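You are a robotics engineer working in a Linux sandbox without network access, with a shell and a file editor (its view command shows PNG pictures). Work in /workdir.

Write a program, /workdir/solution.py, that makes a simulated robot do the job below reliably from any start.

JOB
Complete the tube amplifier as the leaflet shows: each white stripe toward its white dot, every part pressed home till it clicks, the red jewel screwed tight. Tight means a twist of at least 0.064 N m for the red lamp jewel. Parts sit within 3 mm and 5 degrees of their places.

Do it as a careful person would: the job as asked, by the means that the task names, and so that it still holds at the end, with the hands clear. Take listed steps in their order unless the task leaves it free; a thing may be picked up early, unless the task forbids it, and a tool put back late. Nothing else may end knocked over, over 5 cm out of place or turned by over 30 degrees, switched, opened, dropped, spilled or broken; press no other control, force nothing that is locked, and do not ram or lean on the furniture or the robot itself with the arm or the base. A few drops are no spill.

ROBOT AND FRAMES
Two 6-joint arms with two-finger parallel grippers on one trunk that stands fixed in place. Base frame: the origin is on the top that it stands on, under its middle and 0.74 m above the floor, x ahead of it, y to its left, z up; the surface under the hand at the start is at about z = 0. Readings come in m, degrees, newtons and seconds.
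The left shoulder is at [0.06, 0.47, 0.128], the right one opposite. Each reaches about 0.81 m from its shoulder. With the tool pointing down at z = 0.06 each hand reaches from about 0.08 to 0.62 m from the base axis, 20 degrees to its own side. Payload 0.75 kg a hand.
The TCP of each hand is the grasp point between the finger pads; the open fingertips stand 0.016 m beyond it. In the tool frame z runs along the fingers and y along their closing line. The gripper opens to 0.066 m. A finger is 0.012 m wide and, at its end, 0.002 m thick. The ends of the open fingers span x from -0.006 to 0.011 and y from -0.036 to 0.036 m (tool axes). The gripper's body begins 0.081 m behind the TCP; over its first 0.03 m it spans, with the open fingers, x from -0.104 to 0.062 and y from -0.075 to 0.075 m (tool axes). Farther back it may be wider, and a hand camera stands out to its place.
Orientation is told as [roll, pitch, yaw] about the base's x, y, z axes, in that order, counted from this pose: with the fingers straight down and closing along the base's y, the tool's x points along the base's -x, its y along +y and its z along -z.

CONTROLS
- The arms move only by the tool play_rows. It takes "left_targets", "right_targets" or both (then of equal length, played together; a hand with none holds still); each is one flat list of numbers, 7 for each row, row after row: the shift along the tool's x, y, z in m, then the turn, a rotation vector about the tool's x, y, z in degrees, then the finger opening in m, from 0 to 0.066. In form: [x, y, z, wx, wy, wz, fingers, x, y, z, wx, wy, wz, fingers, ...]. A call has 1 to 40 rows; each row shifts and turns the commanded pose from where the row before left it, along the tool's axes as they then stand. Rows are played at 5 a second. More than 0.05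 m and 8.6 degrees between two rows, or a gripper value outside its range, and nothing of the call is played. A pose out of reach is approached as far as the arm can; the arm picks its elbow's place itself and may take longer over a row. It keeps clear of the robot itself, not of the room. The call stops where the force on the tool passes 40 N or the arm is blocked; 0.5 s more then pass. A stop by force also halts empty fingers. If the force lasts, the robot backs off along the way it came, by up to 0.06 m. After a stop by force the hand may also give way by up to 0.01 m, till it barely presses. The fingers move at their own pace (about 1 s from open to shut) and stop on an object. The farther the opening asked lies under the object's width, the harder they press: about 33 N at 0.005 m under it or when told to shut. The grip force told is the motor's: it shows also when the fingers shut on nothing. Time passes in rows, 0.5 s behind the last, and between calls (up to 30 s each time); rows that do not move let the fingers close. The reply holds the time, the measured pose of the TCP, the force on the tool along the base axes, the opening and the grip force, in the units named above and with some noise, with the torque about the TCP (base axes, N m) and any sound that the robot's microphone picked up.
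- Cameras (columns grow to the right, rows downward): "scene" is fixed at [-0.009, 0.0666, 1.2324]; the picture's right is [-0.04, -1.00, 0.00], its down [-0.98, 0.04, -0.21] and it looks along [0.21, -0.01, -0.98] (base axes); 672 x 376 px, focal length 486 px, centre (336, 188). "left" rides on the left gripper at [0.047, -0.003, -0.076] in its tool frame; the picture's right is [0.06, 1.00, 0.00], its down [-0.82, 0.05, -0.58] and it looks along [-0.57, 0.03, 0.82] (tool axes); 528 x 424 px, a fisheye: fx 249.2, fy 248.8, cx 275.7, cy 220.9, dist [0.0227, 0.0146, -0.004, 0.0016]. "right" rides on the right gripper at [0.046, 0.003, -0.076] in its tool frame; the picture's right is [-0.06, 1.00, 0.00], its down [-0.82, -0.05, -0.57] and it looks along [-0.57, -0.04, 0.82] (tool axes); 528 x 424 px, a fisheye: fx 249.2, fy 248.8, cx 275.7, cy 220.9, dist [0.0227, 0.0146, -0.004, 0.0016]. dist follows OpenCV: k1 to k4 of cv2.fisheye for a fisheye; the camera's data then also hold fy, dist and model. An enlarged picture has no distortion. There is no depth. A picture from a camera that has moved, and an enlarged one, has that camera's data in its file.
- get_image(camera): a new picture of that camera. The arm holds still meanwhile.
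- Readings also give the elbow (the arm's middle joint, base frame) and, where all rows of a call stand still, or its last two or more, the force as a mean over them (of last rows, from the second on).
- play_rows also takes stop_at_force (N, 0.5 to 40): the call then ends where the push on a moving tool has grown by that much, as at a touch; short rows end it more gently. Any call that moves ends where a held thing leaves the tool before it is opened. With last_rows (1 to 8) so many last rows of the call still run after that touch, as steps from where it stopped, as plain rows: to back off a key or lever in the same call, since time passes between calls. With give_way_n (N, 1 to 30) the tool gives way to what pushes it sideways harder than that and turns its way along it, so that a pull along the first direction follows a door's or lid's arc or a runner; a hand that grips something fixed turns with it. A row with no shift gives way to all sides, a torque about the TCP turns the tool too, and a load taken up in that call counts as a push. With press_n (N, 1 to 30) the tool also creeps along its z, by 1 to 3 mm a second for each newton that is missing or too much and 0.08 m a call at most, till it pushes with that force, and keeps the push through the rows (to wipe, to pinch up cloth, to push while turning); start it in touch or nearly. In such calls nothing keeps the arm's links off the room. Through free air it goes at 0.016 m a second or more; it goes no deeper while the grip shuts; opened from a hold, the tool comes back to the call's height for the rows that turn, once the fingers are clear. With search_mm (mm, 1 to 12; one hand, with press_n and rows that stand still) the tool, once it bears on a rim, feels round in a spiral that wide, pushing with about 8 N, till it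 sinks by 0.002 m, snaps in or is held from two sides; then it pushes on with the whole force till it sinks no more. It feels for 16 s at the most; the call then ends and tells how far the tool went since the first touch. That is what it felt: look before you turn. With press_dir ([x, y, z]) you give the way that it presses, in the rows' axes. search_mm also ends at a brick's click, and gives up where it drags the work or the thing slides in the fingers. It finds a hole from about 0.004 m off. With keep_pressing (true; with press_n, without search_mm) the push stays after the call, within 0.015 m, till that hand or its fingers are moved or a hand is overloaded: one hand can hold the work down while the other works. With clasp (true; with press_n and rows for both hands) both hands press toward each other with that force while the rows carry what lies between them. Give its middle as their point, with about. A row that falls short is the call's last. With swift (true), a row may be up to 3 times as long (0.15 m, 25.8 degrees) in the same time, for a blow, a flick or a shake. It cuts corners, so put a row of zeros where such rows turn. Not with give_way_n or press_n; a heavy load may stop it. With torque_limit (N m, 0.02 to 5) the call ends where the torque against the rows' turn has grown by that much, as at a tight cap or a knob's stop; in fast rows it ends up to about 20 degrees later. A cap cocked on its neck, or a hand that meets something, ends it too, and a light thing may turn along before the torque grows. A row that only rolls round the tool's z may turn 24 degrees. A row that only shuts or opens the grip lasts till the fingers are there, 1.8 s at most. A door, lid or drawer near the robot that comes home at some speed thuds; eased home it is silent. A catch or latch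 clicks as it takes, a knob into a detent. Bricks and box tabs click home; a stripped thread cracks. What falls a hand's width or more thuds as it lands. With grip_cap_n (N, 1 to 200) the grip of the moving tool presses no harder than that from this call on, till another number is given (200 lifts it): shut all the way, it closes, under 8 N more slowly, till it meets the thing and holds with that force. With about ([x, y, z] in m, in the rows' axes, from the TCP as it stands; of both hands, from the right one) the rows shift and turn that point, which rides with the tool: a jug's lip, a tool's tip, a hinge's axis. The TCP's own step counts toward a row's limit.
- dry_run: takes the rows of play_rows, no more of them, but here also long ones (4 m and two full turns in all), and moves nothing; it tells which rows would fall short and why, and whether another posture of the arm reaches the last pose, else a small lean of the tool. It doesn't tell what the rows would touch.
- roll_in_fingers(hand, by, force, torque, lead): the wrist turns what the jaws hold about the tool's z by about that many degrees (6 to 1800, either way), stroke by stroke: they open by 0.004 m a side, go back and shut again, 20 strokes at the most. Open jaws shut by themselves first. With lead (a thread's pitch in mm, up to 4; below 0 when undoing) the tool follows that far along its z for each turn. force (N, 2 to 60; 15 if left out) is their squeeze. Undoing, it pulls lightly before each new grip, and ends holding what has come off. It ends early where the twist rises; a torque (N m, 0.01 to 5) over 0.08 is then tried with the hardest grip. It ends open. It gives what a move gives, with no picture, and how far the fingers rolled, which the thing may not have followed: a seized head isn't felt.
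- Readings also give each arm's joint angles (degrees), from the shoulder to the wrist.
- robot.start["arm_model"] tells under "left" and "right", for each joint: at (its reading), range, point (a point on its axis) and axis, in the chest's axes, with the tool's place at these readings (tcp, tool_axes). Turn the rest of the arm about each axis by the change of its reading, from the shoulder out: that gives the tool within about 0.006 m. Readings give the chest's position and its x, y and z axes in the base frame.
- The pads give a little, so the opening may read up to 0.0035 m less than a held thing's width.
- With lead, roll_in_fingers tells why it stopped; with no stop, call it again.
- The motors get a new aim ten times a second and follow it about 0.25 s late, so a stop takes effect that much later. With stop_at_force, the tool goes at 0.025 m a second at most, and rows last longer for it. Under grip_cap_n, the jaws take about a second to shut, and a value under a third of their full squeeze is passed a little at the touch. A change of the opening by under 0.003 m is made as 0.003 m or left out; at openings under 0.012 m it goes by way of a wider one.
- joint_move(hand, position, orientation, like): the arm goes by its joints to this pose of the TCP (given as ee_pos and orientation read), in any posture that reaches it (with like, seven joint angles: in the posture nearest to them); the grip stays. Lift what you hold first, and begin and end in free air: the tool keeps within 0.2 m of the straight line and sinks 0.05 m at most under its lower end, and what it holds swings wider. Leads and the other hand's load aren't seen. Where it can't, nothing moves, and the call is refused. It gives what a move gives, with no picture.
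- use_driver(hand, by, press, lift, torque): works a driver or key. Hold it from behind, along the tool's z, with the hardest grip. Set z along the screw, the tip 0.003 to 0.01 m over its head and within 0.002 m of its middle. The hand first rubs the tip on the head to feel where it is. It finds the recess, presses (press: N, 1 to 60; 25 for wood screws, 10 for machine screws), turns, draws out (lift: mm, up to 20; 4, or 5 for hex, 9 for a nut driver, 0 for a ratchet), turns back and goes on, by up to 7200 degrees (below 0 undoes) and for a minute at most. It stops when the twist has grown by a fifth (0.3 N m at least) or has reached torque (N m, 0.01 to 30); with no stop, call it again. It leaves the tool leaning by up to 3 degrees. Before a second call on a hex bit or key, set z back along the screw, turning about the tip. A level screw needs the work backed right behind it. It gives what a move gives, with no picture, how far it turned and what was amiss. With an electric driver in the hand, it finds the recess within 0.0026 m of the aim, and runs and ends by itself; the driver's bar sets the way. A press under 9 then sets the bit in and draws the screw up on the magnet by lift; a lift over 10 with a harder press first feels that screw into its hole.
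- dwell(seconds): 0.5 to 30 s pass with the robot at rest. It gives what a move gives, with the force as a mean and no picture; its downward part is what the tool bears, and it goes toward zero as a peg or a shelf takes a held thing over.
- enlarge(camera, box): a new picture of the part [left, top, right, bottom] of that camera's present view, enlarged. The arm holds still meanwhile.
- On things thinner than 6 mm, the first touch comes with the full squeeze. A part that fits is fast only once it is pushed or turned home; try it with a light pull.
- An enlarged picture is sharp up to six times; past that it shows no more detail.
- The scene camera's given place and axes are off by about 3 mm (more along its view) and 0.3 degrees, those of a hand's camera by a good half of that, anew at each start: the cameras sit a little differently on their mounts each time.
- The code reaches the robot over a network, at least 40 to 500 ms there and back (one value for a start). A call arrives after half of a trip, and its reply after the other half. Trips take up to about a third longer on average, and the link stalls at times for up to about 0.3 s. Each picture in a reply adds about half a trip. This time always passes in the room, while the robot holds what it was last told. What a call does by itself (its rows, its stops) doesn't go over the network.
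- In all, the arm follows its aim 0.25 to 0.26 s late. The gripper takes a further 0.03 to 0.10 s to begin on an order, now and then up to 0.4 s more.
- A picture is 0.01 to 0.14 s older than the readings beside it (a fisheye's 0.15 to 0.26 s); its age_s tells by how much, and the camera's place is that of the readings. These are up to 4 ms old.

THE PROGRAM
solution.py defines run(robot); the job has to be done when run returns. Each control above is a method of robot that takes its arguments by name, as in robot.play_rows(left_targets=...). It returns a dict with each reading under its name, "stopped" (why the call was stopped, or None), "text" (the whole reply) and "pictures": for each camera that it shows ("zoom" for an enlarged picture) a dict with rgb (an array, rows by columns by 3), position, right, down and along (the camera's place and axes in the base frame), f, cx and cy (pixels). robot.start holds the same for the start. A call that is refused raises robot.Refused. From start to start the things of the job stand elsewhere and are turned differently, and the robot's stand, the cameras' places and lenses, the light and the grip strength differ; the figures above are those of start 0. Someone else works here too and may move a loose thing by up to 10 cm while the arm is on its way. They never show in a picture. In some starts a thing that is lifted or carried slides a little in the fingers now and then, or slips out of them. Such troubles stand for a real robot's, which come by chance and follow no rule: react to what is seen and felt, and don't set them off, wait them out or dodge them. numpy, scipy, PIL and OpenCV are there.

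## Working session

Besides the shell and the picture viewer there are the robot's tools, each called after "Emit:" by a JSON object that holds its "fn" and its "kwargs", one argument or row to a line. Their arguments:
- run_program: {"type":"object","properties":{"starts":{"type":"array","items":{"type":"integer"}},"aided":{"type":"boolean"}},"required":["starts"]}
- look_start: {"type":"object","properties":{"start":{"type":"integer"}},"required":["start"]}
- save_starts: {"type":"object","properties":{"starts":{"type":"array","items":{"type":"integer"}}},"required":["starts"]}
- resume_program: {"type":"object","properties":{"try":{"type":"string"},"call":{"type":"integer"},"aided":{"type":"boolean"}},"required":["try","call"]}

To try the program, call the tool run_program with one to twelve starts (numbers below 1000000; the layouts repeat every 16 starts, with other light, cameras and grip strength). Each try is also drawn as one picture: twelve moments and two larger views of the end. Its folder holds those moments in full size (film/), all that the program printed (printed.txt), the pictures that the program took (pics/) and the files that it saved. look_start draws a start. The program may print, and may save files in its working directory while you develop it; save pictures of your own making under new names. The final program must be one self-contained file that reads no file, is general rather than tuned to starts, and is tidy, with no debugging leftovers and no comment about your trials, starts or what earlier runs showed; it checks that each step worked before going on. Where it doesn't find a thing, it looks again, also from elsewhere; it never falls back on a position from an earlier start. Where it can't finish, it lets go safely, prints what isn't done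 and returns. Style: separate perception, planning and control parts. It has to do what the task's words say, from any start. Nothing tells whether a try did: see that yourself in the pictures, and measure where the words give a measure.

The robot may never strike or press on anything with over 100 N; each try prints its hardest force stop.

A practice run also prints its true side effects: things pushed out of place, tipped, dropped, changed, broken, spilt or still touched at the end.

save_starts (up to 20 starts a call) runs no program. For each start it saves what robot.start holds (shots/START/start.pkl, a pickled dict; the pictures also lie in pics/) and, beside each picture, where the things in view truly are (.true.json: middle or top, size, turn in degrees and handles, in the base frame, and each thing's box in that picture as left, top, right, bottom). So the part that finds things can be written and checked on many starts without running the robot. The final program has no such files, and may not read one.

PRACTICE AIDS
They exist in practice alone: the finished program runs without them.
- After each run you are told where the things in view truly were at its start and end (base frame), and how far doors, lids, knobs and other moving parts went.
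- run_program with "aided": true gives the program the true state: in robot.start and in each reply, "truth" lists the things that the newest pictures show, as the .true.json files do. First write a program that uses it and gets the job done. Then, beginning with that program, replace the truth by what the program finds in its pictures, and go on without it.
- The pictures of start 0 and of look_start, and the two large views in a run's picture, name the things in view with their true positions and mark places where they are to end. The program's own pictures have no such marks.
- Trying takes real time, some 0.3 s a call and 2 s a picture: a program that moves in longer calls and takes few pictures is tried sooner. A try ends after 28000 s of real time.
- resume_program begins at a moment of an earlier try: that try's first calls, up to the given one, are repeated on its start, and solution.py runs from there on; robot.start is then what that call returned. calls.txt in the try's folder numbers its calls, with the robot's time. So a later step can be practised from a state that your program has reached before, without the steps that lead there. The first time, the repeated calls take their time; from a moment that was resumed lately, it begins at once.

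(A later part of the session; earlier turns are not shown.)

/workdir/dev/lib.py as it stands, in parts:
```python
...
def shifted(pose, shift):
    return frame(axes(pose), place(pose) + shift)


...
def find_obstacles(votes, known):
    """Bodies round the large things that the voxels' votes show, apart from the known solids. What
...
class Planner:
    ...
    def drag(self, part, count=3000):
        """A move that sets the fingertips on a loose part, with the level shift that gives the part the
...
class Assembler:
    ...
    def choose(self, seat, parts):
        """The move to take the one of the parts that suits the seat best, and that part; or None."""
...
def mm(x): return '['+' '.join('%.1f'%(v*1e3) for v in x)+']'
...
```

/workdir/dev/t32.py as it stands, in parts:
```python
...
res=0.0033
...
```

```bash
cd /workdir; cat dev/devtools.py dev/h5.py dev/rv.py dev/t52.py dev/t64.py dev/build.py; for f in src/*; do diff $f src_ctx10a/$(basename $f) > /dev/null || echo changed $f; done
```

```text
import pickle, time, os, sys
np.set_printoptions(precision=4, suppress=True, linewidth=200)
def wrap(angle): return (angle + np.pi) % (2 * np.pi) - np.pi
def dump(name, obj):
    pickle.dump(obj, open(name + '.pkl', 'wb'))
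def vstate(v):
    return {k:x for k,x in v.__dict__.items() if k not in ("edges","blinds")}
def vload(d):
    v = View.__new__(View); v.blinds=list(CHASSIS); v.__dict__.update(d); return v
def start_no(): return int(os.getcwd().split('start')[-1].split('_')[0])
def dtruth(robot,r=None):
    t=(r or robot.start)['truth']; C=np.array([x for x in robot.start['truth'] if 'chassis' in x['name']][0]['centre'])*[1,1,0]
    return [(x['name'],np.array(x['centre'])-C,x['yaw'],x['tilt']) for x in t]
def cube(p,r): return np.asarray(p)+r*np.r_[np.eye(3),-np.eye(3)]
def centred(v,p,half,n=396,xhint=None,ticks=0.01):
    A=axes_from(p-v.eye,v.pose[:3,0] if xhint is None else xhint); g=(np.arange(n)+.5)/n*2*half-half
    im=sample(v.rgb,v.project(p+g[None,:,None]*A[:,0]+g[:,None,None]*A[:,1])).copy()
    for t in np.arange(-int(half/ticks),int(half/ticks)+1)*ticks:
        k=int((t+half)/2/half*n)
        if 0<=k<n: im[:6 if abs(t)>1e-9 else 12,k]=(255,255,0); im[k,:6 if abs(t)>1e-9 else 12]=(255,255,0)
    return im
def show(tag,a,r=None):
    r=r or a.reading
    extra=[l for l in r['text'].split('\n') if not l.startswith(('left_','right_','chest','t:','left joints','right joints'))]
    print(tag,'t',r['t'],'p',a.pose()[:3,3]*1000,'F',a.value('force'),'Tq',a.value('ft_torque'),'gap',a.value('finger_gap'),a.value('finger_force'),r['stopped'],extra)
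KK={k.name:k for k in KIT}
DONE=[]; LOG=None; SHOTS=[]; NCALL=[0]; CELL_=[None]
def log(*a):
    global LOG
    if LOG is None: LOG=open('log.txt','a')
    print(*a,file=LOG,flush=True)
def now(): return CELL_[0].arms[0].readings['t'] if CELL_[0] else 0
def mm(x): return '['+' '.join('%.1f'%(v*1e3) for v in x)+']'
def deg(x): return '['+' '.join('%.1f'%v for v in np.degrees(x))+']'
def doverlay(v,k,pose,n=300,text=''):
    c=transform(pose,k.middle); half=max(k.height*0.62,2*k.radius*0.9)
    A=axes_from(c-v.eye,v.pose[:3,0]); im=centred(v,c,half,n)
    P=part_edges(k,pose,v.eye,3*MM)[0]; P=P[~hidden(v.blinds,P,v.eye,.0005)]
    for Q,col in ((P,(0,255,0)),)+(((transform(pose,k.stripe[:,::-1]@np.array([[1,0,0],[0,0,1.]])),(255,0,255)),) if k.stripe is not None else ()):
        l=(Q-v.eye)@A; uv=(l[:,:2]/l[:,2:]*length(c-v.eye)+half)/2/half*n-.5
        for u in uv: cv2.circle(im,(int(u[0]*16),int(u[1]*16)),9 if col[0]==0 else 28,col,-1,cv2.LINE_AA,4)
    cv2.putText(im,text,(8,n-6),0,0.42,(255,255,0),1,cv2.LINE_AA)
    return im
def instrument(robot):
    """Wrap the classes with logging."""
    class Counted:
        Refused=robot.Refused; start=robot.start
        def __getattr__(s,name):
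            def f(**k):
                NCALL[0]+=1
                return getattr(robot,name)(**k)
            return f
    call=Arm.call
    def logged_call(self,control,**k):
        try: return call(self,control,**k)
        finally:
            r=self.readings; extra=[l for l in r['text'].split('\n') if not l.startswith(('left_','right_','chest','t:','left joints','right joints','truth'))]
            n=len(k.get(self.name+'_targets',[]))//7
            log('    #%d t%.1f %s %s%s p%s F%s T%s gap %.1f/%.0f %s'%(NCALL[0],r['t'],self.name[0],control[:4],n or '',mm(place(self.pose())),self.value('force'),self.value('ft_torque'),self.value('finger_gap')*1e3,self.value('finger_force'),' | '.join(extra)[:420]))
    Arm.call=logged_call
    views=[]
    cu=Observer.close_up
    def close_up(self,arm,part,*a):
        v=cu(self,arm,part,*a); views.append(v); return v
    Observer.close_up=close_up
    def watch(name,get):
        o=getattr(Observer,name)
        def g(self,*a,**k):
            views.clear(); part=get(*a); before=(a[0].carried() if name=='measure_held' else part).pose.copy(); r='EXC'; c=time.process_time()
            try:
                r=o(self,*a,**k); return r
            finally:
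                sc=[shape_score(part.kind,part.pose,[v]) for v in views]
                st=[find_stripe(part.kind,part.pose,v) for v in views] if part.kind.stripe is not None else []
                t=' grip %s axis %s'%(mm(transform(a[0].grip,part.kind.middle)),deg(pointing(a[0].grip)[:2])) if name=='measure_held' else ' at %s axis %s roll %.1f'%(mm(place(part.pose)),deg(pointing(part.pose)[:2]),np.degrees(wrap(np.arctan2(part.pose[1,0],part.pose[0,0])-np.pi)))
                log('  %s@%d %s r=%s score %s moved %s turn %s%s known %d stripes %s cpu %.1f'%(name,NCALL[0],part.kind.name,'ok' if isinstance(r,np.ndarray) else str(r)[:5],np.round(sc,2),mm(part.middle-transform(before,part.kind.middle)),deg(rot_vector(axes(part.pose)@axes(before).T)),t,part.roll_known+part.stripe_seen*1,['%.0f:%.2f'%(np.degrees(wrap(s[0])),s[1]) for s in st],time.process_time()-c))
                os.makedirs('ov',exist_ok=True)
                if views:
                    cv2.imwrite('ov/%04d.jpg'%NCALL[0],np.hstack([doverlay(v,part.kind,part.pose,text='%d %s %.2f'%(NCALL[0],name[-4:],s)) for v,s in zip(views,sc)])[...,::-1])
                    dump('ov/%04d'%NCALL[0],dict(kind=part.kind.name,before=before,after=part.pose,name=name,tool=a[0].pose() if name!='measure_at_rest' else None,views=[(dict(vstate(v),rgb=cv2.imencode('.png',v.rgb)[1]),[(s.corners,s.planes) for s in v.blinds]) for v in views]))
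        setattr(Observer,name,g)
    watch('confirm',lambda arm,part:part); watch('measure_held',lambda arm,*a:arm.held); watch('measure_at_rest',lambda part,arms:part)
    def trace(cls,name,fmt=lambda *a:''):
        o=getattr(cls,name); static=isinstance(cls.__dict__[name],staticmethod)
        def g(*a,**k):
            name in ('fill','insert') or log('%s@%d t%.0f %s'%(name.upper(),NCALL[0],now(),fmt(*(a if static else a[1:]))))
            try: return o(*a,**k)
            except Exception as e:
                if not getattr(e,'logged',0): log('!! %s@%d %s: %s'%(name,NCALL[0],type(e).__name__,e)); e.logged=1
                raise
        setattr(cls,name,staticmethod(g) if static else g)
    trace(Assembler,'fill'); trace(Assembler,'insert')
    trace(Assembler,'close_on',lambda arm,part,pose:'%s tilt %.0f at %s q%s'%(arm.name,np.degrees(grasp_tilt(inverse(part.pose)@pose)),mm(place(pose)),arm.kin.joints_for(pose).round()))
    trace(Assembler,'hand_over',lambda g,t:'cost %.1f'%g.cost)
    for n in ('take','put_down','line_up','press','screw_tight','regrasp_for','press_on_top','lift','unseat','check','clear_hands','drag_clear','get_at'): trace(Assembler,n)
    trace(Assembler,'feel_in',lambda arm,seat,*a:'tilt %.1f q%s'%(np.degrees(grasp_tilt(arm.grip)),arm.joints().round()))
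    trace(Assembler,'stroke',lambda arm,seat,poses,o:'%s n%d tilt %.0f'%(arm.name,len(poses),np.degrees(np.arccos(-poses[0][2,2]))))
    trace(Observer,'calibrate'); trace(Observer,'first_survey')
    ln=Arm.lean; HOME=[np.eye(4)]
    def lean(self,force,*a):
        r=ln(self,force,*a); log('  LEAN %.1f'%force,mm(place(self.pose())-place(HOME[0])),deg(rot_vector(axes(self.pose())@axes(HOME[0]).T)),self.value('force'),self.value('ft_torque'),dict(self.heard)); return r
    Arm.lean=lean
    sk=Arm.sink
    def sink(self,pose):
        HOME[0]=pose; e=self.foot_error(pose); n=NCALL[0]; sk(self,pose)
        log('  SINK from',mm(e),'to',mm(self.foot_error(pose)),'tcp',mm(place(self.pose())-place(pose)),'calls',NCALL[0]-n,self.value('force'),dict(self.heard))
    Arm.sink=sink
    po=Arm.poise
    def poise(self,pose,tries):
        n=NCALL[0]; po(self,pose,tries); log('  POISE tries',(NCALL[0]-n)//2,mm(self.foot_error(pose)))
    Arm.poise=poise
    af=Kinematics.allow_for
    def allow_for(self,slide): log('  SLIDE',mm(place(slide)),deg(rot_vector(axes(slide)))); af(self,slide)
    Kinematics.allow_for=allow_for
    trace(Observer,'follow_chassis')
    lp=Observer.list_parts
    def list_parts(self,views,area):
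        c=time.process_time(); lp(self,views,area); log('LISTED cpu %.0f views %d'%(time.process_time()-c,len(views)),'; '.join('%s %.2f %s'%(p.kind.name.split()[-1][:4]+p.kind.name[0],p.score,mm(p.middle)) for p in self.scene.loose if within(area,p.middle)))
    Observer.list_parts=list_parts
    ci=Cell.__init__
    def cell_init(self,r): ci(self,r); CELL_[0]=self
    Cell.__init__=cell_init
    fl=Assembler.prepare
    def fill(self,seat,attempt):
        os.makedirs('st',exist_ok=True); DONE[:]=[SEATS.index(s) for s in self.done]; save_state(self.cell,'st/%d'%NCALL[0])
        log('FILL@%d t%.0f %d %s attempt %d'%(NCALL[0],now(),SEATS.index(seat),seat.name,attempt)); return fl(self,seat,attempt)
    Assembler.prepare=fill
    trace(Observer,'survey',lambda *a:str(a))
    return Counted()
def mkpart(d): return Part(**{k.replace('roll_known','stripe_seen'):v for k,v in dict(d,kind=KK[d['kind']]).items() if k!='misses'})
def save_state(cell,name):
    P=lambda p:None if p is None else dict(p.__dict__,kind=p.kind.name)
    dump(name,dict(arms={a.name:dict(kin=(a.kin.errors,a.kin.mount,a.kin.shoulder),slide=a.kin.slide,held=P(a.held),lens=vstate(a.lens),**{k:getattr(a,k) for k in ('trim','opening','grip','command','adrift')}) for a in cell.arms},
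        readings={k:v for k,v in cell.arms[0].readings.items() if k not in ('pictures','truth')},
        obstacles=[(s.corners,s.planes) for s in cell.scene.obstacles],loose=[P(p) for p in cell.scene.loose],seated={SEATS.index(s):P(p) for s,p in cell.scene.seated.items()},stands=1,ncall=NCALL[0],done=list(DONE)))
def load_state(robot,name):
    D=pickle.load(open(name,'rb')); P=lambda d:None if d is None else mkpart(d)
    first=pickle.load(open('/workdir/shots/0/start.pkl','rb'))
    robot.start=dict(D['readings'],pictures=first['pictures']); cell=Cell(robot); NCALL[0]=D['ncall']
    for a in cell.arms:
        d=dict(D['arms'][a.name]); e,a.kin.mount,a.kin.shoulder=d.pop('kin'); a.kin.slide=d.pop('slide',np.eye(4)); a.kin._set_errors(e); a.held=P(d.pop('held')); a.lens=vload(d.pop('lens')); a.__dict__.update(d)
    cell.scene.obstacles=([] if D.get('stands') else stand_solids([a.kin for a in cell.arms]))+[Solid(*s) for s in D['obstacles']]
    cell.scene.loose=[P(p) for p in D['loose']]; cell.scene.seated={SEATS[i]:P(p) for i,p in dict(D['seated']).items()}
    CELL_[0]=cell; DONE[:]=D.get('done',list(dict(D['seated'])))
    return cell
def cached_cell(robot):
    s=start_no(); cell=CELL_[0]=Cell(robot)
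    cal=pickle.load(open(f'/workdir/dev/kin/{s}.pkl','rb'))
    for a in cell.arms:
        e,a.kin.sightings,a.kin.mount=cal[a.name]; a.kin._set_errors(e)
    O,L=pickle.load(open(f'/workdir/data/scene{s}.pkl','rb'))
    cell.scene.obstacles=stand_solids([a.kin for a in cell.arms])+[Solid(*o) for o in O]; cell.scene.loose=[mkpart(d) for d in L]
    for a in cell.arms: cell.park(a)
    return cell
_run=run
CFG=eval(open('/workdir/dev/cfg.txt').read())
class Enough(BaseException): pass
def run(robot):
    robot=instrument(robot); c=CFG.get(start_no(),{})
    pr=Assembler.prepare; fails=[0]
    def prepare(self,seat,attempt):
        fails[0]+=attempt>1
        if fails[0]>c.get('fails',CFG.get('fails',8)) or attempt>c.get('att',CFG.get('att',5)): log('ENOUGH'); raise Enough()
        return pr(self,seat,attempt)
    Assembler.prepare=prepare
    try:
        if 'state' in c or 'seats' in c:
            cell=load_state(robot,'/workdir/runs/'+c['state']) if 'state' in c else cached_cell(robot)
            A=Assembler(cell,Observer(cell)); A.done={SEATS[i] for i in DONE}
            if 'seats' in c: A.done|={s for i,s in enumerate(SEATS) if i not in c['seats']}
            try: A.assemble()
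            except Failed as e: print(e)
            A.clear_hands()
        else: _run(robot)
    except Enough: pass
    log('END t',now(),'calls',NCALL[0],'cpu',time.process_time(),'rss',__import__('resource').getrusage(0).ru_maxrss//1024)
from data import *
from PIL import Image
import os,re
class R:
    Refused=Exception; start=None
def first_state(run):
    return min(int(os.path.basename(f)[:-4]) for f in glob.glob(f'/workdir/runs/{run}/st/*.pkl'))
def pic(run,n,name):
    d=json.load(open(f'/workdir/runs/{run}/pics/{n:03d}_{name}.json')); d['rgb']=np.array(Image.open(f'/workdir/runs/{run}/pics/{n:03d}_{name}.png').convert('RGB')); return d
def view_of(arm,p):
    rp=picture_pose(p); q=arm.kin.backward(rp@inverse(arm.kin.mount))
    return View(p,arm.kin.camera_pose(q,rp))
def run_survey(run):
    n0=first_state(run); cell=load_state(R(),f'/workdir/runs/{run}/st/{n0}.pkl')
    names={int(m[1]):m[2] for f in os.listdir(f'/workdir/runs/{run}/pics') if (m:=re.match(r'(\d+)_(\w+)\.png',f))}
    Z=[];F=[]; order=sorted(names); count=int(re.search(r'LISTED cpu \d+ views (\d+)',open(f'/workdir/runs/{run}/log.txt').read())[1])
    for i,n in enumerate(order):
        if len(Z)<count and names[n]=='zoom':
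            k=i
            while names[order[k]]=='zoom': k+=1
            arm=cell.arms[names[order[k]]=='right']; Z.append(view_of(arm,pic(run,n,'zoom')))
            if k==i+1: F.append((view_of(arm,pic(run,order[k],arm.name)),view_of(arm,pic(run,order[k+1],arm.name))))
    return cell,Z,F
RUNS=[os.path.basename(r) for r in sorted(glob.glob('/workdir/runs/02[4-9]_start*')+glob.glob('/workdir/runs/03*_start*')) if glob.glob(r+'/st/*.pkl') and os.path.exists(r+'/pics/007_left.png') or glob.glob(r+'/st/2[5-9]?.pkl')]
from rv import *
import lib
bp=lib.best_parts; last=[None]
def best_parts(parts,*a):
    last[0]=parts; return bp(parts,*a)
lib.best_parts=best_parts
for run in sys.argv[1:] or RUNS:
    cell,Z,F=run_survey(run); sc=cell.scene; real=list(sc.loose); sc.loose=[]
    if os.environ.get('OBST'): sc.obstacles=find_obstacles(sum(filled_voxels(*(p if (p[1].eye-p[0].eye)@p[0].pose[:3,0]>0 else p[::-1])) for p in F),sc.fixed)
    for v in Z: v.blinds=sc.on_deck()
    t0=time.time(); got=find_parts(Z,KIT,sc.solids(tight=True))
    T=truth(int(run.split('start')[1]))[0]
    allp=bp(last[0],{k:9 for k in KIT},0.3,())
    def istrue(p): return any(KN.get(t[0]) is p.kind and length(t[1]-p.middle)<0.008 for t in T)
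    miss=[t for t in T if not any(KN.get(t[0]) is p.kind and length(t[1]-p.middle)<0.008 for p in got)]
    st=[p for p in allp if p.kind is SHIELD and istrue(p) and abs(p.pose[2,2])>.9]
    print(run,'%.0fs'%(time.time()-t0),'min %s'%min((round(p.score,2),p.kind.name) for p in got).__repr__(),'standing shield',[round(p.score,2) for p in st],'MISS',[(t[0],mm(t[1])) for t in miss],'EXTRA',[(p.kind.name,round(p.score,2),mm(p.middle)) for p in allp if p not in got],flush=True)
from rv import *
import time
rng=np.random.default_rng(int(sys.argv[1])); N=int(sys.argv[2]); res=[]
STATES={}
for run in [r for r in RUNS if r.startswith('027')]:
    for l in open(f'/workdir/runs/{run}/log.txt'):
        m=re.match(r'FILL@(\d+) t\d+ (\d+) .* attempt 1$',l)
        if m: STATES.setdefault(int(m[2]),[]).append(f'/workdir/runs/{run}/st/{m[1]}.pkl')
def physical(cell):
    sc=cell.scene; out=[('chassis',s) for s in CHASSIS[:1]]+[('board',BOARD[0])]+[('ring',s) for s in BOARD[1:]]
    for a in cell.arms:
        c=a.kin.true_shoulder[:2]; out.append(('foot',Solid(np.concatenate([[*c,z]+0.11*level_directions(rad(np.arange(8)*45+22.5)) for z in (0,0.008)]))))
    out.append(('post',Solid.turned_on_lathe([(0,0.05),(0.03,0.05)],np.mean([a.kin.true_shoulder[:2] for a in cell.arms],0)-[0.06,0])))
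    out+=[('obst',s.shrunk(0.009)) for s in sc.obstacles]+[('part',s) for p in sc.loose for s in p.solids()]
    return out
while len(res)<N:
    si=int(rng.integers(17)); f=STATES[si][rng.integers(7)]; cell=load_state(R(),f); seat=SEATS[si]; k=seat.kind; sc=cell.scene
    src=[p for p in sc.loose if p.kind is k]
    if not src: continue
    p0=src[rng.integers(len(src))]; sc.loose.remove(p0)
    share=rng.random(); at=(p0.middle*(1-share)+share*np.array([-0.17,0,0]))[:2]+rng.normal(0,0.02,2)
    g=float(ground_height(np.r_[at,0]))
    if g>0.05: continue
    h=rng.uniform(0,2*np.pi); ax=level_directions(h); side=np.cross(ax,UP); P=physical(cell)
    pts=np.concatenate([circle(UP*z,r,16)[0] for o in k.outlines for z,r in spread_along(o,0.004)[0]])
    def hit(c,g):
        pose=posed(k,np.r_[c,g+k.radius],ax); q=transform(pose,pts)
        return next((n for n,s in P if s.distance(q).min()<-1e-4),None),pose
    n,pose=hit(at,g)
    if n: continue
    for d in range(100):
        nxt=at+side[:2]*0.002; g2=min(g,float(ground_height(np.r_[nxt,0]))) if within(BOARD_AREA+[[-k.radius],[k.radius]],np.r_[nxt,0])==0 else g
        n,p2=hit(nxt,g2)
        if n or not within(TABLE_AREA,np.r_[nxt,0]): break
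        at,g,pose=nxt,g2,p2
    if not n: continue
    part=Part(k,pose@frame(rot_z(rng.uniform(0,6.28)))); sc.loose.append(part); A=Assembler(cell,Observer(cell))
    import lib
    if len(sys.argv)>3:
        feet=sc.fixed[-4:]; sc.fixed=sc.fixed[:-4]; sc.obstacles+=feet
    seen=not part.runs_into([s for s in sc.solids(part,tight=True)])
    ch=A.choose(seat,[part]); res.append((n,k.name,seen,bool(ch)))
    if not(seen and ch): print(n,k.name,mm(part.middle),'%.0f'%np.degrees(h),'seen',seen,'pick',bool(ch),flush=True)
for n in sorted({r[0] for r in res}):
    x=[r for r in res if r[0]==n]; print(n,len(x),'unseen',sum(not r[2] for r in x),'unpickable',sum(not r[3] for r in x))
import glob,sys,os
src=''.join(open(f).read() for f in sorted(glob.glob('/workdir/src/s*.py')))
if len(sys.argv)>1 and sys.argv[1]!='final':
    src+='\n\n'+open('/workdir/dev/devtools.py').read()+'\n\n'+open(sys.argv[1]).read()
open('/workdir/solution.py','w').write(src.rstrip()+'\n')
open('/workdir/dev/lib.py','w').write(''.join(open(f).read() for f in sorted(glob.glob('/workdir/src/s*.py')))+'\n\n'+open('/workdir/dev/devtools.py').read())
compile(src,'solution.py','exec')
changed src/s6_plan.py
changed src/s7_arm.py
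changed src/s8_observe.py
changed src/s9_steps.py
```

```bash
cd /workdir; python3 dev/build.py dev/h5.py; cp dev/final_v1.py solution.py; cat src/s3b_body.py src/s5b_search.py src/s5c_obstacles.py; diff src/s8_observe.py src_ctx10a/s8_observe.py; diff src/s7_arm.py src_ctx10a/s7_arm.py
```

```text
# ======================================================================================
# The arms: their shape
# ======================================================================================

PAD = np.array([0.003, 0.0, 0.0])
FINGER_TIP, UPPER_ARM_RADIUS, FOREARM_RADIUS = 0.016, 0.06, 0.04
# Cuts through a finger: z in the tool frame, least and greatest x, thickness.
FINGER_CUTS = np.array([[16, -3, 9, 2], [-20, -12, 14, 14], [-60, -27, 27, 26], [-81, -30, 30, 28]]) * MM
# Boxes of the hand in the tool frame: rail, camera, motor and wrist.
HAND_BOXES = np.array([[(-36, 36), (-75, 75), (-125, -81)], [(30, 63), (-16, 16), (-105, -70)],
                       [(-125, -35), (-28, 28), (-160, -82)], [(-40, 40), (-40, 40), (-240, -125)]]) * MM


@cache
def hand_solids(opening):
    """The two fingers and the boxes of the hand, in the tool frame."""
    fingers = [Solid([(x, side * (opening / 2 + out), z) for z, low, high, thickness in FINGER_CUTS
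                      for x in (low, high) for out in (0, thickness)]) for side in (1, -1)]
    return fingers + [Solid.box(*box) for box in HAND_BOXES]


def box_balls(box, radius):
    """Balls along the edges and over the faces of a box, as rows of centre and radius."""
    lines = [np.linspace(low + radius, high - radius, int((high - low) / (2.2 * radius)) + 1) for low, high in box]
    centres = grid(*lines)
    outer = np.any((centres == centres.min(0)) | (centres == centres.max(0)), 1)
    return np.c_[centres[outer], np.full(outer.sum(), 1.2 * radius)]


@cache
def hand_balls(opening):
    """Balls that fill the hand, in the tool frame."""
    balls = [box_balls(box, radius) for box, radius in zip(HAND_BOXES, (0.011, 0.011, 0.014, 0.02))]
    for z in np.array([15, 10, 4, -3, -11, -20, -30, -42, -56, -70]) * MM:
        low, high, thickness = (np.interp(-z, -FINGER_CUTS[:, 0], FINGER_CUTS[:, k]) for k in (1, 2, 3))
        radius = thickness / 2
        balls += [[(x, side * (opening / 2 + radius), z, radius) for side in (1, -1)
                   for x in np.linspace(low + radius, high - radius, 3)]]
    return np.concatenate(balls)


def part_balls(kind, pose):
    """Balls that fill a part at the given pose."""
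    heights = np.linspace(0.4 * kind.radius, kind.height - 0.4 * kind.radius, int(kind.height / 0.012) + 1)
    return np.c_[transform(pose, heights[:, None] * UP), np.full(len(heights), kind.radius)]


def rod(start, end, radius):
    body = Solid.turned_on_lathe([(-radius / 2, radius), (length(end - start) + radius / 2, radius)], sides=8)
    return body.moved(frame(axes_from(end - start, X_AXIS), start))


def arm_solids(kin, joints, opening):
    elbow, wrist, tool = kin.true_chain(joints)
    return ([solid.moved(tool) for solid in hand_solids(opening)]
            + [rod(kin.true_shoulder, elbow, UPPER_ARM_RADIUS), rod(elbow, wrist, FOREARM_RADIUS)])


def stand_solids(kins):
    """The arms' feet, with the room that the robot keeps round them, and the post between them."""
    profile = [(0, 0.113), (0.055, 0.125), (0.095, 0.124), (0.17, 0.078)]
    feet = [Solid.turned_on_lathe(profile, kin.true_shoulder[:2], sides=20) for kin in kins]
    middle = np.mean([kin.true_shoulder[:2] for kin in kins], 0) - [kins[0].shoulder[0], 0]
    return feet + [Solid.turned_on_lathe(profile, middle, sides=12)
                   for profile in ([(0, 0.06), (0.13, 0.05)], [(0, 0.04), (1.0, 0.04)])]


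def gap_to_solids(centres, radii, solids, enough=0.03):
    """For each stack of balls: its least distance from the solids, counted up to `enough`."""
    points, radii = centres.reshape(-1, 3), np.broadcast_to(radii, centres.shape[:-1]).ravel()
    order = np.argsort(points[:, 2] - radii)
    points, radii, gaps = points[order], radii[order], np.full(len(points), enough)
    low, high = points.T - (radii + enough), points.T + (radii + enough)
    lowest, highest = low.min(1), high.max(1)
    for solid in solids:
        if np.all(solid.low < highest) and np.all(solid.high > lowest):
            count = np.searchsorted(low[2], solid.high[2])
            near = np.flatnonzero((high[1, :count] > solid.low[1]) & (low[1, :count] < solid.high[1])
                                  & (high[0, :count] > solid.low[0]) & (low[0, :count] < solid.high[0])
                                  & (high[2, :count] > solid.low[2]))
            gaps[near] = np.minimum(gaps[near], solid.distance(points[near]) - radii[near])
    gaps[order] = gaps.copy()
    return gaps.reshape(centres.shape[:-1]).min(-1)


def gap_to_link(centres, radii, start, end, radius):
    along, offsets = (end - start)[:, None], centres - start[:, None]
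    nearest = np.clip(dot(offsets, along) / dot(along, along), 0, 1)[..., None] * along
    return (length(offsets - nearest) - radii - radius).min(-1)


def arm_gaps(kin, joints, balls, solids):
    """For each row of joint angles: how near the arm, with these balls as its hand, comes to the
    solids or to itself."""
    elbow, wrist, tool = kin.true_chain(joints)
    shoulder = np.broadcast_to(kin.true_shoulder, elbow.shape)
    hand, outer = transform(tool, balls[:, :3]), (balls[:, 3] > 0.008) & (balls[:, 3] < 0.02)
    links = [shoulder + (elbow - shoulder) * share for share in (0.7, 1.0)]
    links += [elbow + (wrist - elbow) * share for share in (0.2, 0.4, 0.6, 0.8)]
    radii = np.r_[balls[:, 3], [UPPER_ARM_RADIUS] * 2, [FOREARM_RADIUS] * 4]
    return np.min([gap_to_solids(np.concatenate([hand, np.stack(links, 1)], 1), radii, solids),
                   gap_to_link(hand[:, outer], balls[outer, 3], elbow, links[-1], FOREARM_RADIUS - 0.022),
                   gap_to_link(hand[:, outer], balls[outer, 3], shoulder, elbow, UPPER_ARM_RADIUS - 0.022)], 0)


# ======================================================================================
# Perception: finding the loose parts
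# ======================================================================================

CELL, LAYER, SHEET_HEIGHT = 2 * MM, 4 * MM, 0.02
TABLE_AREA = np.array([[-0.345, -0.68], [0.3, 0.68]])
LEVELS = [(0.0, TABLE_AREA), (BOARD_TOP, BOARD_AREA + [[-0.02], [0.02]]), (DECK, DECK_AREA)]
FOUND_SCORE, SURE_SCORE, CLEAR_STRIPE = 0.33, 0.52, 0.3


@dataclass(eq=False)
class Part:
    """A part with its pose. It comes free when raised by `lift`. Its x axis points to the stripe or,
    till that is seen, to the likeliest side for it; `unseen` rates each side."""
    kind: Kind
    pose: np.ndarray
    score: float = 1.0
    lift: float = 0.02
    stripe_seen: bool = False
    unseen: np.ndarray = field(default_factory=lambda: np.ones(len(ROLLS)))

    @property
    def middle(self):
        return transform(self.pose, self.kind.middle)

    @property
    def roll_known(self):
        """Whether the stripe was seen, or so much else that little room is left for it."""
        return bool(self.stripe_seen or np.mean(self.unseen > 0.4 * self.unseen.max()) < 0.3)

    def axis(self):
        return transform(self.pose, np.linspace(0.1, 0.9, 9)[:, None] * UP * self.kind.height)

    def solids(self):
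        return [solid.moved(self.pose) for solid in self.kind.solids]

    def roll_to(self, pose):
        """Roll the part's frame about its axis till its x points as near as can be like the pose's."""
        x, y, _ = axes(pose)[:, 0] @ axes(self.pose)
        self.pose = self.pose @ frame(rot_z(np.arctan2(y, x)))
        self.unseen = np.roll(self.unseen, -round(np.arctan2(y, x) / ROLLS[1]))

    def note_stripe(self, views):
        """Look for the stripe in the views, and note which sides they show."""
        if self.kind.stripe is None or not views:
            return
        rolls, clarities, seens = map(np.array, zip(*(find_stripe(self.kind, self.pose, view) for view in views)))
        clear, seen = clarities > CLEAR_STRIPE, seens.max(0)
        self.unseen = self.unseen * (1 - 0.8 * np.clip(2 * seen - 0.6, 0, 1))
        self.stripe_seen = clear.any() or (self.stripe_seen and seen[0] < 0.6)
        if clear.any():
            squareness = seens[np.arange(len(views)), np.round(rolls / ROLLS[1]).astype(int) % len(ROLLS)]
            self.roll_to(self.pose @ frame(rot_z(rolls[np.argmax(clear * clarities * squareness)])))
        elif not self.stripe_seen:
            likeliest = np.argmax(ndimage.gaussian_filter1d(self.unseen, len(ROLLS) / 16, mode="wrap"))
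            self.roll_to(self.pose @ frame(rot_z(ROLLS[likeliest])))

    def count_in(self, parts):
        """How many of the parts are of this one's kind and at its place."""
        return sum(other.kind is self.kind and length(other.middle - self.middle) < 0.012 for other in parts)

    def can_rest(self):
        """Whether the part could be at rest so: not sunk into the table, and not on a round head."""
        lowest = min(solid.low[2] for solid in self.solids())
        on_head = pointing(self.pose)[2] < -0.8 and self.kind not in (CAPACITOR, SHIELD, KNOB)
        return lowest > ground_height(self.middle) - BOARD_TOP - 2 * MM and not on_head

    def runs_into(self, solids):
        """Whether much of the part's axis lies in the solids."""
        axis = self.axis()
        return bool(solids) and np.mean(np.min([solid.distance(axis) for solid in solids], 0) < 2 * MM) > 0.4


def cell_places(low, shape, height):
    return grid(np.arange(shape[0]), np.arange(shape[1]), [0]).reshape(*shape, 3) * CELL + [*low, height]


def edges_laid_flat(view):
    """A view's edges on a level sheet: the eye, the sheet's first corner and the sheet."""
    corners = view.on_level(grid((0, view.size[0]), (0, view.size[1])), SHEET_HEIGHT)[:, :2]
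    corners = np.clip(corners, view.eye[:2] - 1.3 * view.eye[2], view.eye[:2] + 1.3 * view.eye[2])
    places = cell_places(corners.min(0), (np.ptp(corners, axis=0) / CELL).astype(int) + 2, SHEET_HEIGHT)
    pixels = view.project(places)
    pixel_size = length(view.on_level(view.size / 2, SHEET_HEIGHT) - view.eye) / view.focal[0]
    soft = cv2.GaussianBlur(view.edges.astype(np.float32) - 128, (0, 0), 1.1 * MM / pixel_size)
    edge = sample(soft, pixels) @ [1, 1j] / 127
    along = np.sqrt(edge)
    (xu, xv), (yu, yv) = (np.moveaxis(np.gradient(pixels, axis=k), -1, 0) for k in (0, 1))
    flat = (yv * along.real - yu * along.imag) + 1j * (xu * along.imag - xv * along.real)
    flat = flat ** 2 * np.abs(edge) / (np.abs(flat) ** 2 + 1e-12)
    raised = places.reshape(-1, 3) + UP * within(DECK_AREA, places).reshape(-1, 1) * DECK
    shown = ~hidden(view.blinds, raised, view.eye).reshape(places.shape[:2]) & view.shows(pixels)
    weight = shown * unit(view.eye - places)[..., 2] ** 4
    return view.eye, corners.min(0), np.dstack([flat.real * weight, flat.imag * weight, weight]).astype(np.float32)


class EdgeMap:
    """The edges of several views on level layers over a ground; where the views agree, they add up."""

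    BORDER = 32

    def __init__(self, sheets, ground, area):
        self.sheets, self.ground, self.low = sheets, ground, area[0]
        self.shape = tuple(np.ceil((area[1] - area[0]) / CELL).astype(int))
        self.layer = lru_cache(12)(self._layer)

    def _layer(self, index):
        height, low = self.ground + index * LAYER, self.low - self.BORDER * CELL
        total = np.zeros((*np.add(self.shape, 2 * self.BORDER), 3), np.float32)
        for eye, corner, sheet in self.sheets:
            scale = (eye[2] - height) / (eye[2] - SHEET_HEIGHT)
            first = (eye[:2] + (corner - eye[:2]) * scale - low) / CELL
            a = np.clip(first, 0, total.shape[:2]).astype(int)
            b = np.clip(first + np.multiply(sheet.shape[:2], scale), 0, total.shape[:2]).astype(int)
            if np.all(b > a):
                move = np.array([[scale, 0, first[1] - a[1]], [0, scale, first[0] - a[0]]])
                total[a[0]:b[0], a[1]:b[1]] += cv2.warpAffine(sheet, move, tuple((b - a)[::-1].tolist()))
        return [total[..., k] / (total[..., 2] + 0.3) for k in (0, 1)]

    def match(self, kind, pose):
        """How well the part's edges fit at every cell, for a pose given over the origin."""
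        points, directions = part_edges(kind, pose, np.array([0.01, 0.0, 1.0]), 4 * MM)
        twice = 2 * np.arctan2(directions[:, 1], directions[:, 0])
        cells = np.round(points / [CELL, CELL, LAYER]).astype(int) + [self.BORDER, self.BORDER, 0]
        total = np.zeros(self.shape, np.float32)
        for k in np.argsort(cells[:, 2]):
            i, j, index = cells[k]
            for image, share in zip(self.layer(index), (np.cos(twice[k]), np.sin(twice[k]))):
                cv2.scaleAdd(image[i:i + self.shape[0], j:j + self.shape[1]], share / len(points), total, total)
        return total

    def guesses(self, kind, poses):
        """The poses at which the part fits better than anywhere nearby, as (fit, pose)."""
        best, which = np.full(self.shape, -1, np.float32), np.zeros(self.shape, int)
        for index, pose in enumerate(poses):
            fit = self.match(kind, pose)
            which[fit > best] = index
            best = np.maximum(best, fit)
        peaks = np.argwhere((best == cv2.dilate(best, np.ones((7, 7)))) & (best > 0.05))
        return [(best[i, j], shifted(poses[which[i, j]], [*(self.low + np.array([i, j]) * CELL), self.ground]))
                for i, j in peaks]


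def resting_poses(kind):
    """The ways a part can rest over the origin: lying, and standing on either end."""
    headings = np.linspace(0, 2 * np.pi, 16 if kind.short else 40, endpoint=False)
    lying = axes_from(level_directions(headings), UP)
    return [frame(lying, UP * kind.radius - lying @ kind.middle), [np.eye(4), end_for_end(kind, np.eye(4))]]


def come_to_rest(part, views):
    """The part's pose at the very height of the flat ground, if it seems to stand or lie on that."""
    kind, axis = part.kind, pointing(part.pose)
    grounds = ground_height(np.concatenate([solid.corners for solid in part.solids()]))
    standing = abs(axis[2]) > 0.98 and kind.stands
    if np.ptp(grounds) > 0 or not (standing or abs(axis[2]) < 0.12):
        return part.pose
    rotation = axes_from(axis * ([0, 0, 1] if standing else [1, 1, 0]), axes(part.pose)[:, 0])
    height = grounds[0] + (kind.height / 2 if standing else kind.radius - 0.3 * MM)
    if abs(height - part.middle[2]) > 4 * MM:
        return part.pose
    resting = frame(rotation, [*part.middle[:2], height] - rotation @ kind.middle)
    return fit_part(kind, resting, views, 3 * MM, np.diag([0.003, 0.003, 0.1, 0.004, 0.004, 0.00005]) ** 2)


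def views_of(point, views, count=4):
    """The views that show a point best."""
    usable = [v for v in views if v.shows(v.project(point), 25) and not hidden(v.blinds, point[None], v.eye)[0]]
    return sorted(usable, key=lambda view: length(view.eye - point) / view.focal[0])[:count]


def rough_guesses(views, kinds, area):
    """For each kind, lists of likely poses (lying, standing) within the area, the best first."""
    sheets = [edges_laid_flat(view) for view in views]
    guesses = {kind: [[], []] for kind in kinds}
    for ground, extent in LEVELS:
        window = np.stack([np.maximum(extent[0], area[0]), np.minimum(extent[1], area[1])])
        if np.all(window[1] - window[0] > CELL):
            edges = EdgeMap(sheets, ground, window)
            for posture in (0, 1):
                for kind in kinds:
                    if kind.short or not (posture and ground == DECK):
                        guesses[kind][posture] += edges.guesses(kind, resting_poses(kind)[posture])
            edges.layer.cache_clear()
    return {kind: [[pose for _, pose in sorted(group, key=lambda guess: -guess[0])] for group in groups]
            for kind, groups in guesses.items()}


def best_parts(parts, wanted, least_score, doubted):
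    """The best-scored parts that do not run into each other, up to wanted[kind] of each kind."""
    chosen = []
    for part in sorted(parts, key=lambda part: -part.score * 0.7 ** part.count_in(doubted)):
        if (part.score > least_score and sum(other.kind is part.kind for other in chosen) < wanted[part.kind]
                and not any(part.runs_into(other.solids()) or other.runs_into(part.solids()) for other in chosen)):
            chosen.append(part)
    return chosen


def find_parts(views, wanted, known, area=TABLE_AREA, doubted=()):
    """Up to wanted[kind] parts of each kind that lie in the area and outside the known solids. What
    matches a doubted sighting comes last."""
    guesses, fitted = rough_guesses(views, wanted, area), []
    for kind in sorted(wanted, key=lambda kind: -kind.height):
        taken = known + [solid for part in best_parts(fitted, wanted, SURE_SCORE, doubted) for solid in part.solids()]
        for group, patience in zip(guesses[kind], (12, 16) if kind.short else (36 if kind is SMALL_TUBE else 16, 8)):
            for pose in group[:200]:
                guess, ends = Part(kind, pose), [pose, end_for_end(kind, pose)]
                seen_in = [] if guess.runs_into(taken) else views_of(guess.middle, views)
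                if seen_in and max(tint_score(kind, end, seen_in, rough=True) for end in ends) > 0.33:
                    score, pose = best_fit(kind, ends, seen_in, 5 * MM)
                    part = Part(kind, pose, score * (1 if len(seen_in) > 1 else 0.8))
                    if part.can_rest() and not part.runs_into(known):
                        fitted.append(part)
                    patience -= 1
                if not patience:
                    break
    return best_parts(fitted, wanted, FOUND_SCORE, doubted)


# ======================================================================================
# Perception: whatever else stands on the table
# ======================================================================================

def stereo_points(first, second):
    """Surface points from two wide views that were taken side by side."""
    baseline = second.eye - first.eye
    across = unit(baseline)
    ahead = first.rays(first.size * [0.5, 0.3])
    down = unit(np.cross(ahead, across))
    camera, focal = np.stack([across, down, np.cross(across, down)], 1), 220.0
    flat = np.stack(np.meshgrid(np.arange(-300, 230), np.arange(-110, 130), [focal]), -1)[:, :, 0] / focal
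    rays = flat @ camera.T
    pixels = [view.project(view.eye + rays) for view in (first, second)]
    images = [sample(view.rgb, at) for view, at in zip((first, second), pixels)]
    matcher = cv2.StereoSGBM_create(minDisparity=0, numDisparities=80, blockSize=5, P1=400, P2=2400,
                                    uniquenessRatio=15, speckleWindowSize=150, speckleRange=1, disp12MaxDiff=1)
    disparity = matcher.compute(*images) / 16
    texture = cv2.blur(np.abs(cv2.Sobel(cv2.blur(images[0][..., 1], (3, 3)), cv2.CV_32F, 1, 0)), (7, 7))
    usable = (disparity > 1) & (texture > 7) & first.shows(pixels[0]) & second.shows(pixels[1])
    spans = rays[usable] * (focal * length(baseline) / disparity[usable])[:, None]
    return first.eye + spans[length(spans) < 0.5]


VOXEL, ROOM_CORNER, ROOM_SHAPE = 0.01, np.array([-0.36, -0.75, 0.0]), (80, 150, 24)
LEAFLET_WIDTH, LEAFLET_HEIGHT = 0.44, 0.33


def filled_voxels(first, second):
    """Which voxels of the room hold a surface, as one pair of views tells."""
    cells = np.floor((stereo_points(first, second) - ROOM_CORNER) / VOXEL).astype(int)
    counts = np.zeros(ROOM_SHAPE, np.int32)
    np.add.at(counts, tuple(cells[np.all((cells >= 0) & (cells < ROOM_SHAPE), 1)].T), 1)
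    return counts >= 4


def body_round(points):
    """A convex body for a thing that stands on the table. A tall and flat one is the leaning leaflet,
    which reaches higher and farther out than the cameras saw."""
    flat = points
    for tolerance in (0.03, 0.015, 0.015):
        middle = flat.mean(0)
        normal = np.linalg.svd(flat - middle, full_matrices=False)[2][2]
        flat = points[np.abs((points - middle) @ normal) < tolerance]
    if points[:, 2].max() < LEAFLET_HEIGHT / 2 or len(flat) < 0.7 * len(points) or abs(normal[2]) > 0.7:
        return Solid.around(np.r_[points, points * [1, 1, 0]])
    across = unit(np.cross(normal, UP))
    across *= np.sign(across @ middle)
    lean, sides = np.cross(across, normal), (flat - middle) @ across
    corners = np.array([middle + across * side + lean * (height - middle[2]) / lean[2] + normal * thickness
                        for side in (sides.min() - VOXEL / 2, max(sides.max(), sides.min() + LEAFLET_WIDTH) + VOXEL / 2)
                        for height in (0.0, LEAFLET_HEIGHT) for thickness in (-0.003, 0.003)])
    return Solid(np.r_[corners, corners * [1, 1, 0]])


def find_obstacles(votes, known):
    """Bodies round the large things that the voxels' votes show, apart from the known solids. What
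    stands behind the board is kept apart from what stands beside it."""
    centres = (grid(*map(np.arange, ROOM_SHAPE)) + 0.5) * VOXEL + ROOM_CORNER
    backed = (votes > 0) & (ndimage.maximum_filter(votes, 3) > 1)
    other = backed.ravel() & (centres[:, 2] > 0.05) & ~within(BOARD_AREA + [[-0.02, 0], [0.02, 0]], centres)
    other[other] = np.min([solid.distance(centres[other]) for solid in known], 0) > 0.015
    behind, clusters = centres[:, 0] > BOARD_AREA[1, 0] + 0.02, []
    for side in (behind, ~behind):
        labels, count = ndimage.label((other & side).reshape(ROOM_SHAPE), np.ones((3, 3, 3)))
        clusters += [centres[labels.ravel() == label] for label in range(1, count + 1)]
    return [body_round(points) for points in clusters if np.sum(points[:, 2] > 0.06) > 40]


114c114
<         self.scene.obstacles = stand_solids([arm.kin for arm in self.cell.arms])
---
>         self.scene.fixed += stand_solids([arm.kin for arm in self.cell.arms])
122c122
<         self.scene.obstacles += find_obstacles(votes, self.scene.solids())
---
>         self.scene.obstacles = find_obstacles(votes, self.scene.fixed)
229,234d228
<     def wipe(self, shift):
<         """Slide along, bearing lightly on what the fingertips touch."""
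<         poses = straight_line(self.pose(), shifted(self.pose(), shift), 0.003)
<         self.follow(self.kin.joints_for(poses), free=False, press_n=TOUCH)
<         self.adrift = True
< 
```

```bash
cd /workdir/dev; python3 - <<'E'
s=open('t64.py').read()
s=s.replace("""    import lib
    if len(sys.argv)>3:
        feet=sc.fixed[-4:]; sc.fixed=sc.fixed[:-4]; sc.obstacles+=feet
""","")
s=s.replace("for s in sc.obstacles]+[('part'","for s in sc.obstacles[4:]]+[('part'")
s=s.replace("""    ch=A.choose(seat,[part]); res.append((n,k.name,seen,bool(ch)))
    if not(seen and ch): print(n,k.name,mm(part.middle),'%.0f'%np.degrees(h),'seen',seen,'pick',bool(ch),flush=True)""",
"""    ch=A.choose(seat,[part]); dr=None if ch else cell.planner.drag(part); after=None
    if dr:
        p0=part.pose; part.pose=shifted(part.pose,dr[1]); after=bool(A.choose(seat,[part])); part.pose=p0
    res.append((n,k.name,seen,bool(ch),bool(dr),bool(after)))
    if not(seen and ch): print(n,k.name,mm(part.middle),'%.0f'%np.degrees(h),'seen',seen,'pick',bool(ch),'drag',dr and (dr[0].arm.name,round(dr[0].cost,1),mm(dr[1])),'after',after,flush=True)""")
s=s.replace("'unpickable',sum(not r[3] for r in x))","'unpickable',sum(not r[3] for r in x),'dragged',sum(r[4] for r in x),'ok after',sum(r[5] for r in x))")
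open('t64.py','w').write(s)
s=open('t52.py').read()
s=s.replace("sc.obstacles=find_obstacles(","sc.obstacles=sc.obstacles[:4]+find_obstacles(").replace("for p in F),sc.fixed)","for p in F),sc.fixed+sc.obstacles[:4])")
open('t52.py','w').write(s)
E
(timeout 560 python3 t64.py 1 200 > /tmp/t64.out 2>&1 &) ; timeout 560 python3 t52.py > /tmp/t52.out 2>&1; cat /tmp/t64.out; cut -c1-400 /tmp/t52.out
```

```text
chassis pointer knob [-118.7 -115.2 21.9] 77 seen True pick False drag ('right', np.float64(1.7), '[-25.0 0.0 0.0]') after True
chassis pointer knob [-119.9 -57.5 21.9] 135 seen True pick False drag ('right', np.float64(0.5), '[-25.0 0.0 0.0]') after True
chassis pointer knob [-120.3 -80.2 21.9] 71 seen True pick False drag ('right', np.float64(1.2), '[-25.0 0.0 0.0]') after True
post pointer knob [-306.0 -79.5 12.9] 245 seen True pick False drag ('right', np.float64(1.2), '[17.7 -17.7 0.0]') after True
chassis pointer knob [27.7 -194.5 21.9] 185 seen True pick False drag ('right', np.float64(2.4), '[-0.0 -25.0 0.0]') after True
obst pointer knob [151.0 -291.6 12.9] 104 seen True pick False drag ('right', np.float64(0.1), '[-0.0 -25.0 0.0]') after True
post pointer knob [-283.5 -44.6 12.9] 271 seen True pick False drag ('right', np.float64(1.3), '[23.1 -9.6 0.0]') after True
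chassis red jewel [-117.4 25.5 19.2] 110 seen True pick False drag ('left', np.float64(1.4), '[-25.0 0.0 0.0]') after True
post red jewel [-288.3 -55.8 10.2] 263 seen True pick False drag ('right', np.float64(1.4), '[23.1 -9.6 0.0]') after True
foot pointer knob [-247.4 -387.7 12.9] 346 seen True pick False drag None after None
post pointer knob [-295.3 -69.1 12.9] 216 seen True pick False drag ('left', np.float64(1.5), '[17.7 -17.7 0.0]') after True
chassis tube shield [-120.1 -30.2 22.5] 93 seen True pick False drag ('right', np.float64(1.8), '[-25.0 0.0 0.0]') after True
chassis pointer knob [-25.5 -194.9 21.9] 217 seen True pick False drag ('right', np.float64(0.9), '[-0.0 -25.0 0.0]') after True
foot pointer knob [-239.2 -389.4 12.9] 352 seen True pick False drag ('right', np.float64(11.3), '[9.6 23.1 0.0]') after True
chassis pointer knob [-119.2 -60.8 21.9] 95 seen True pick False drag ('left', np.float64(2.0), '[-25.0 0.0 0.0]') after True
chassis pointer knob [73.1 -195.6 21.9] 145 seen True pick False drag ('right', np.float64(0.7), '[-0.0 -25.0 0.0]') after True
post pointer knob [-280.1 -28.7 12.9] 276 seen True pick False drag ('right', np.float64(1.6), '[25.0 0.0 0.0]') after True
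chassis red jewel [-116.0 -179.8 19.2] 129 seen True pick False drag ('right', np.float64(1.5), '[-25.0 0.0 0.0]') after True
chassis red jewel [78.6 -191.5 19.2] 180 seen True pick False drag ('right', np.float64(2.7), '[-0.0 -25.0 0.0]') after True
chassis pointer knob [-120.1 -111.9 21.9] 71 seen True pick False drag ('right', np.float64(1.2), '[-25.0 0.0 0.0]') after True
chassis red jewel [-116.2 -45.6 19.2] 91 seen True pick False drag ('right', np.float64(2.7), '[-25.0 0.0 0.0]') after True
post pointer knob [-299.6 -67.1 12.9] 266 seen True pick False drag ('right', np.float64(1.1), '[17.7 -17.7 0.0]') after True
board 99 unseen 0 unpickable 0 dragged 0 ok after 0
chassis 37 unseen 0 unpickable 13 dragged 13 ok after 13
foot 11 unseen 0 unpickable 2 dragged 1 ok after 1
obst 3 unseen 0 unpickable 1 dragged 1 ok after 1
part 23 unseen 0 unpickable 0 dragged 0 ok after 0
post 14 unseen 0 unpickable 6 dragged 6 ok after 6
ring 13 unseen 0 unpickable 0 dragged 0 ok after 0
024_start112 48s min (np.float64(0.51), 'red jewel') standing shield [np.float64(0.74)] MISS [] EXTRA [('pointer knob', np.float64(0.36), '[117.3 168.8 13.6]'), ('tube shield', np.float64(0.3), '[74.2 242.3 42.0]')]
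024_start118 44s min (np.float64(0.58), 'small tube') standing shield [np.float64(0.63)] MISS [] EXTRA [('tube shield', np.float64(0.33), '[-121.2 -320.0 34.3]')]
024_start119 44s min (np.float64(0.38), 'small tube') standing shield [np.float64(0.64)] MISS [] EXTRA [('pointer knob', np.float64(0.4), '[117.2 168.5 13.1]'), ('tube shield', np.float64(0.33), '[-111.5 297.3 44.4]')]
024_start122 53s min (np.float64(0.58), 'red jewel') standing shield [np.float64(0.59)] MISS [('tube shield', '[83.0 -394.0 22.0]')] EXTRA [('tube shield', np.float64(0.32), '[139.9 216.5 14.8]'), ('tube shield', np.float64(0.31), '[140.1 279.2 13.3]')]
024_start124 49s min (np.float64(0.61), 'small tube') standing shield [np.float64(0.7)] MISS [('small tube', '[52.0 -316.0 19.0]'), ('pointer knob', '[22.0 -411.0 19.0]')] EXTRA [('tube shield', np.float64(0.31), '[140.4 262.5 12.6]')]
025_start129 31s min (np.float64(0.52), 'small tube') standing shield [np.float64(0.76)] MISS [] EXTRA [('pointer knob', np.float64(0.43), '[117.3 168.5 14.0]'), ('tube shield', np.float64(0.34), '[-103.0 319.0 37.8]'), ('tube shield', np.float64(0.31), '[-102.1 257.2 42.7]')]
025_start130 32s min (np.float64(0.57), 'red jewel') standing shield [np.float64(0.57)] MISS [] EXTRA [('tube shield', np.float64(0.33), '[-122.2 -320.8 35.9]')]
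025_start131 34s min (np.float64(0.6), 'red jewel') standing shield [np.float64(0.7)] MISS [] EXTRA []
025_start132 36s min (np.float64(0.57), 'red jewel') standing shield [np.float64(0.74)] MISS [] EXTRA [('small tube', np.float64(0.3), '[221.5 -590.3 12.9]')]
025_start136 31s min (np.float64(0.54), 'tube shield') standing shield [np.float64(0.54)] MISS [] EXTRA [('black power tube', np.float64(0.32), '[27.3 72.3 77.0]')]
025_start138 30s min (np.float64(0.58), 'tube shield') standing shield [np.float64(0.58)] MISS [] EXTRA []
025_start140 38s min (np.float64(0.56), 'tube shield') standing shield [np.float64(0.56)] MISS [] EXTRA [('tube shield', np.float64(0.36), '[-109.1 253.1 40.9]')]
026_start133 30s min (np.float64(0.6), 'small tube') standing shield [np.float64(0.73)] MISS [] EXTRA []
```

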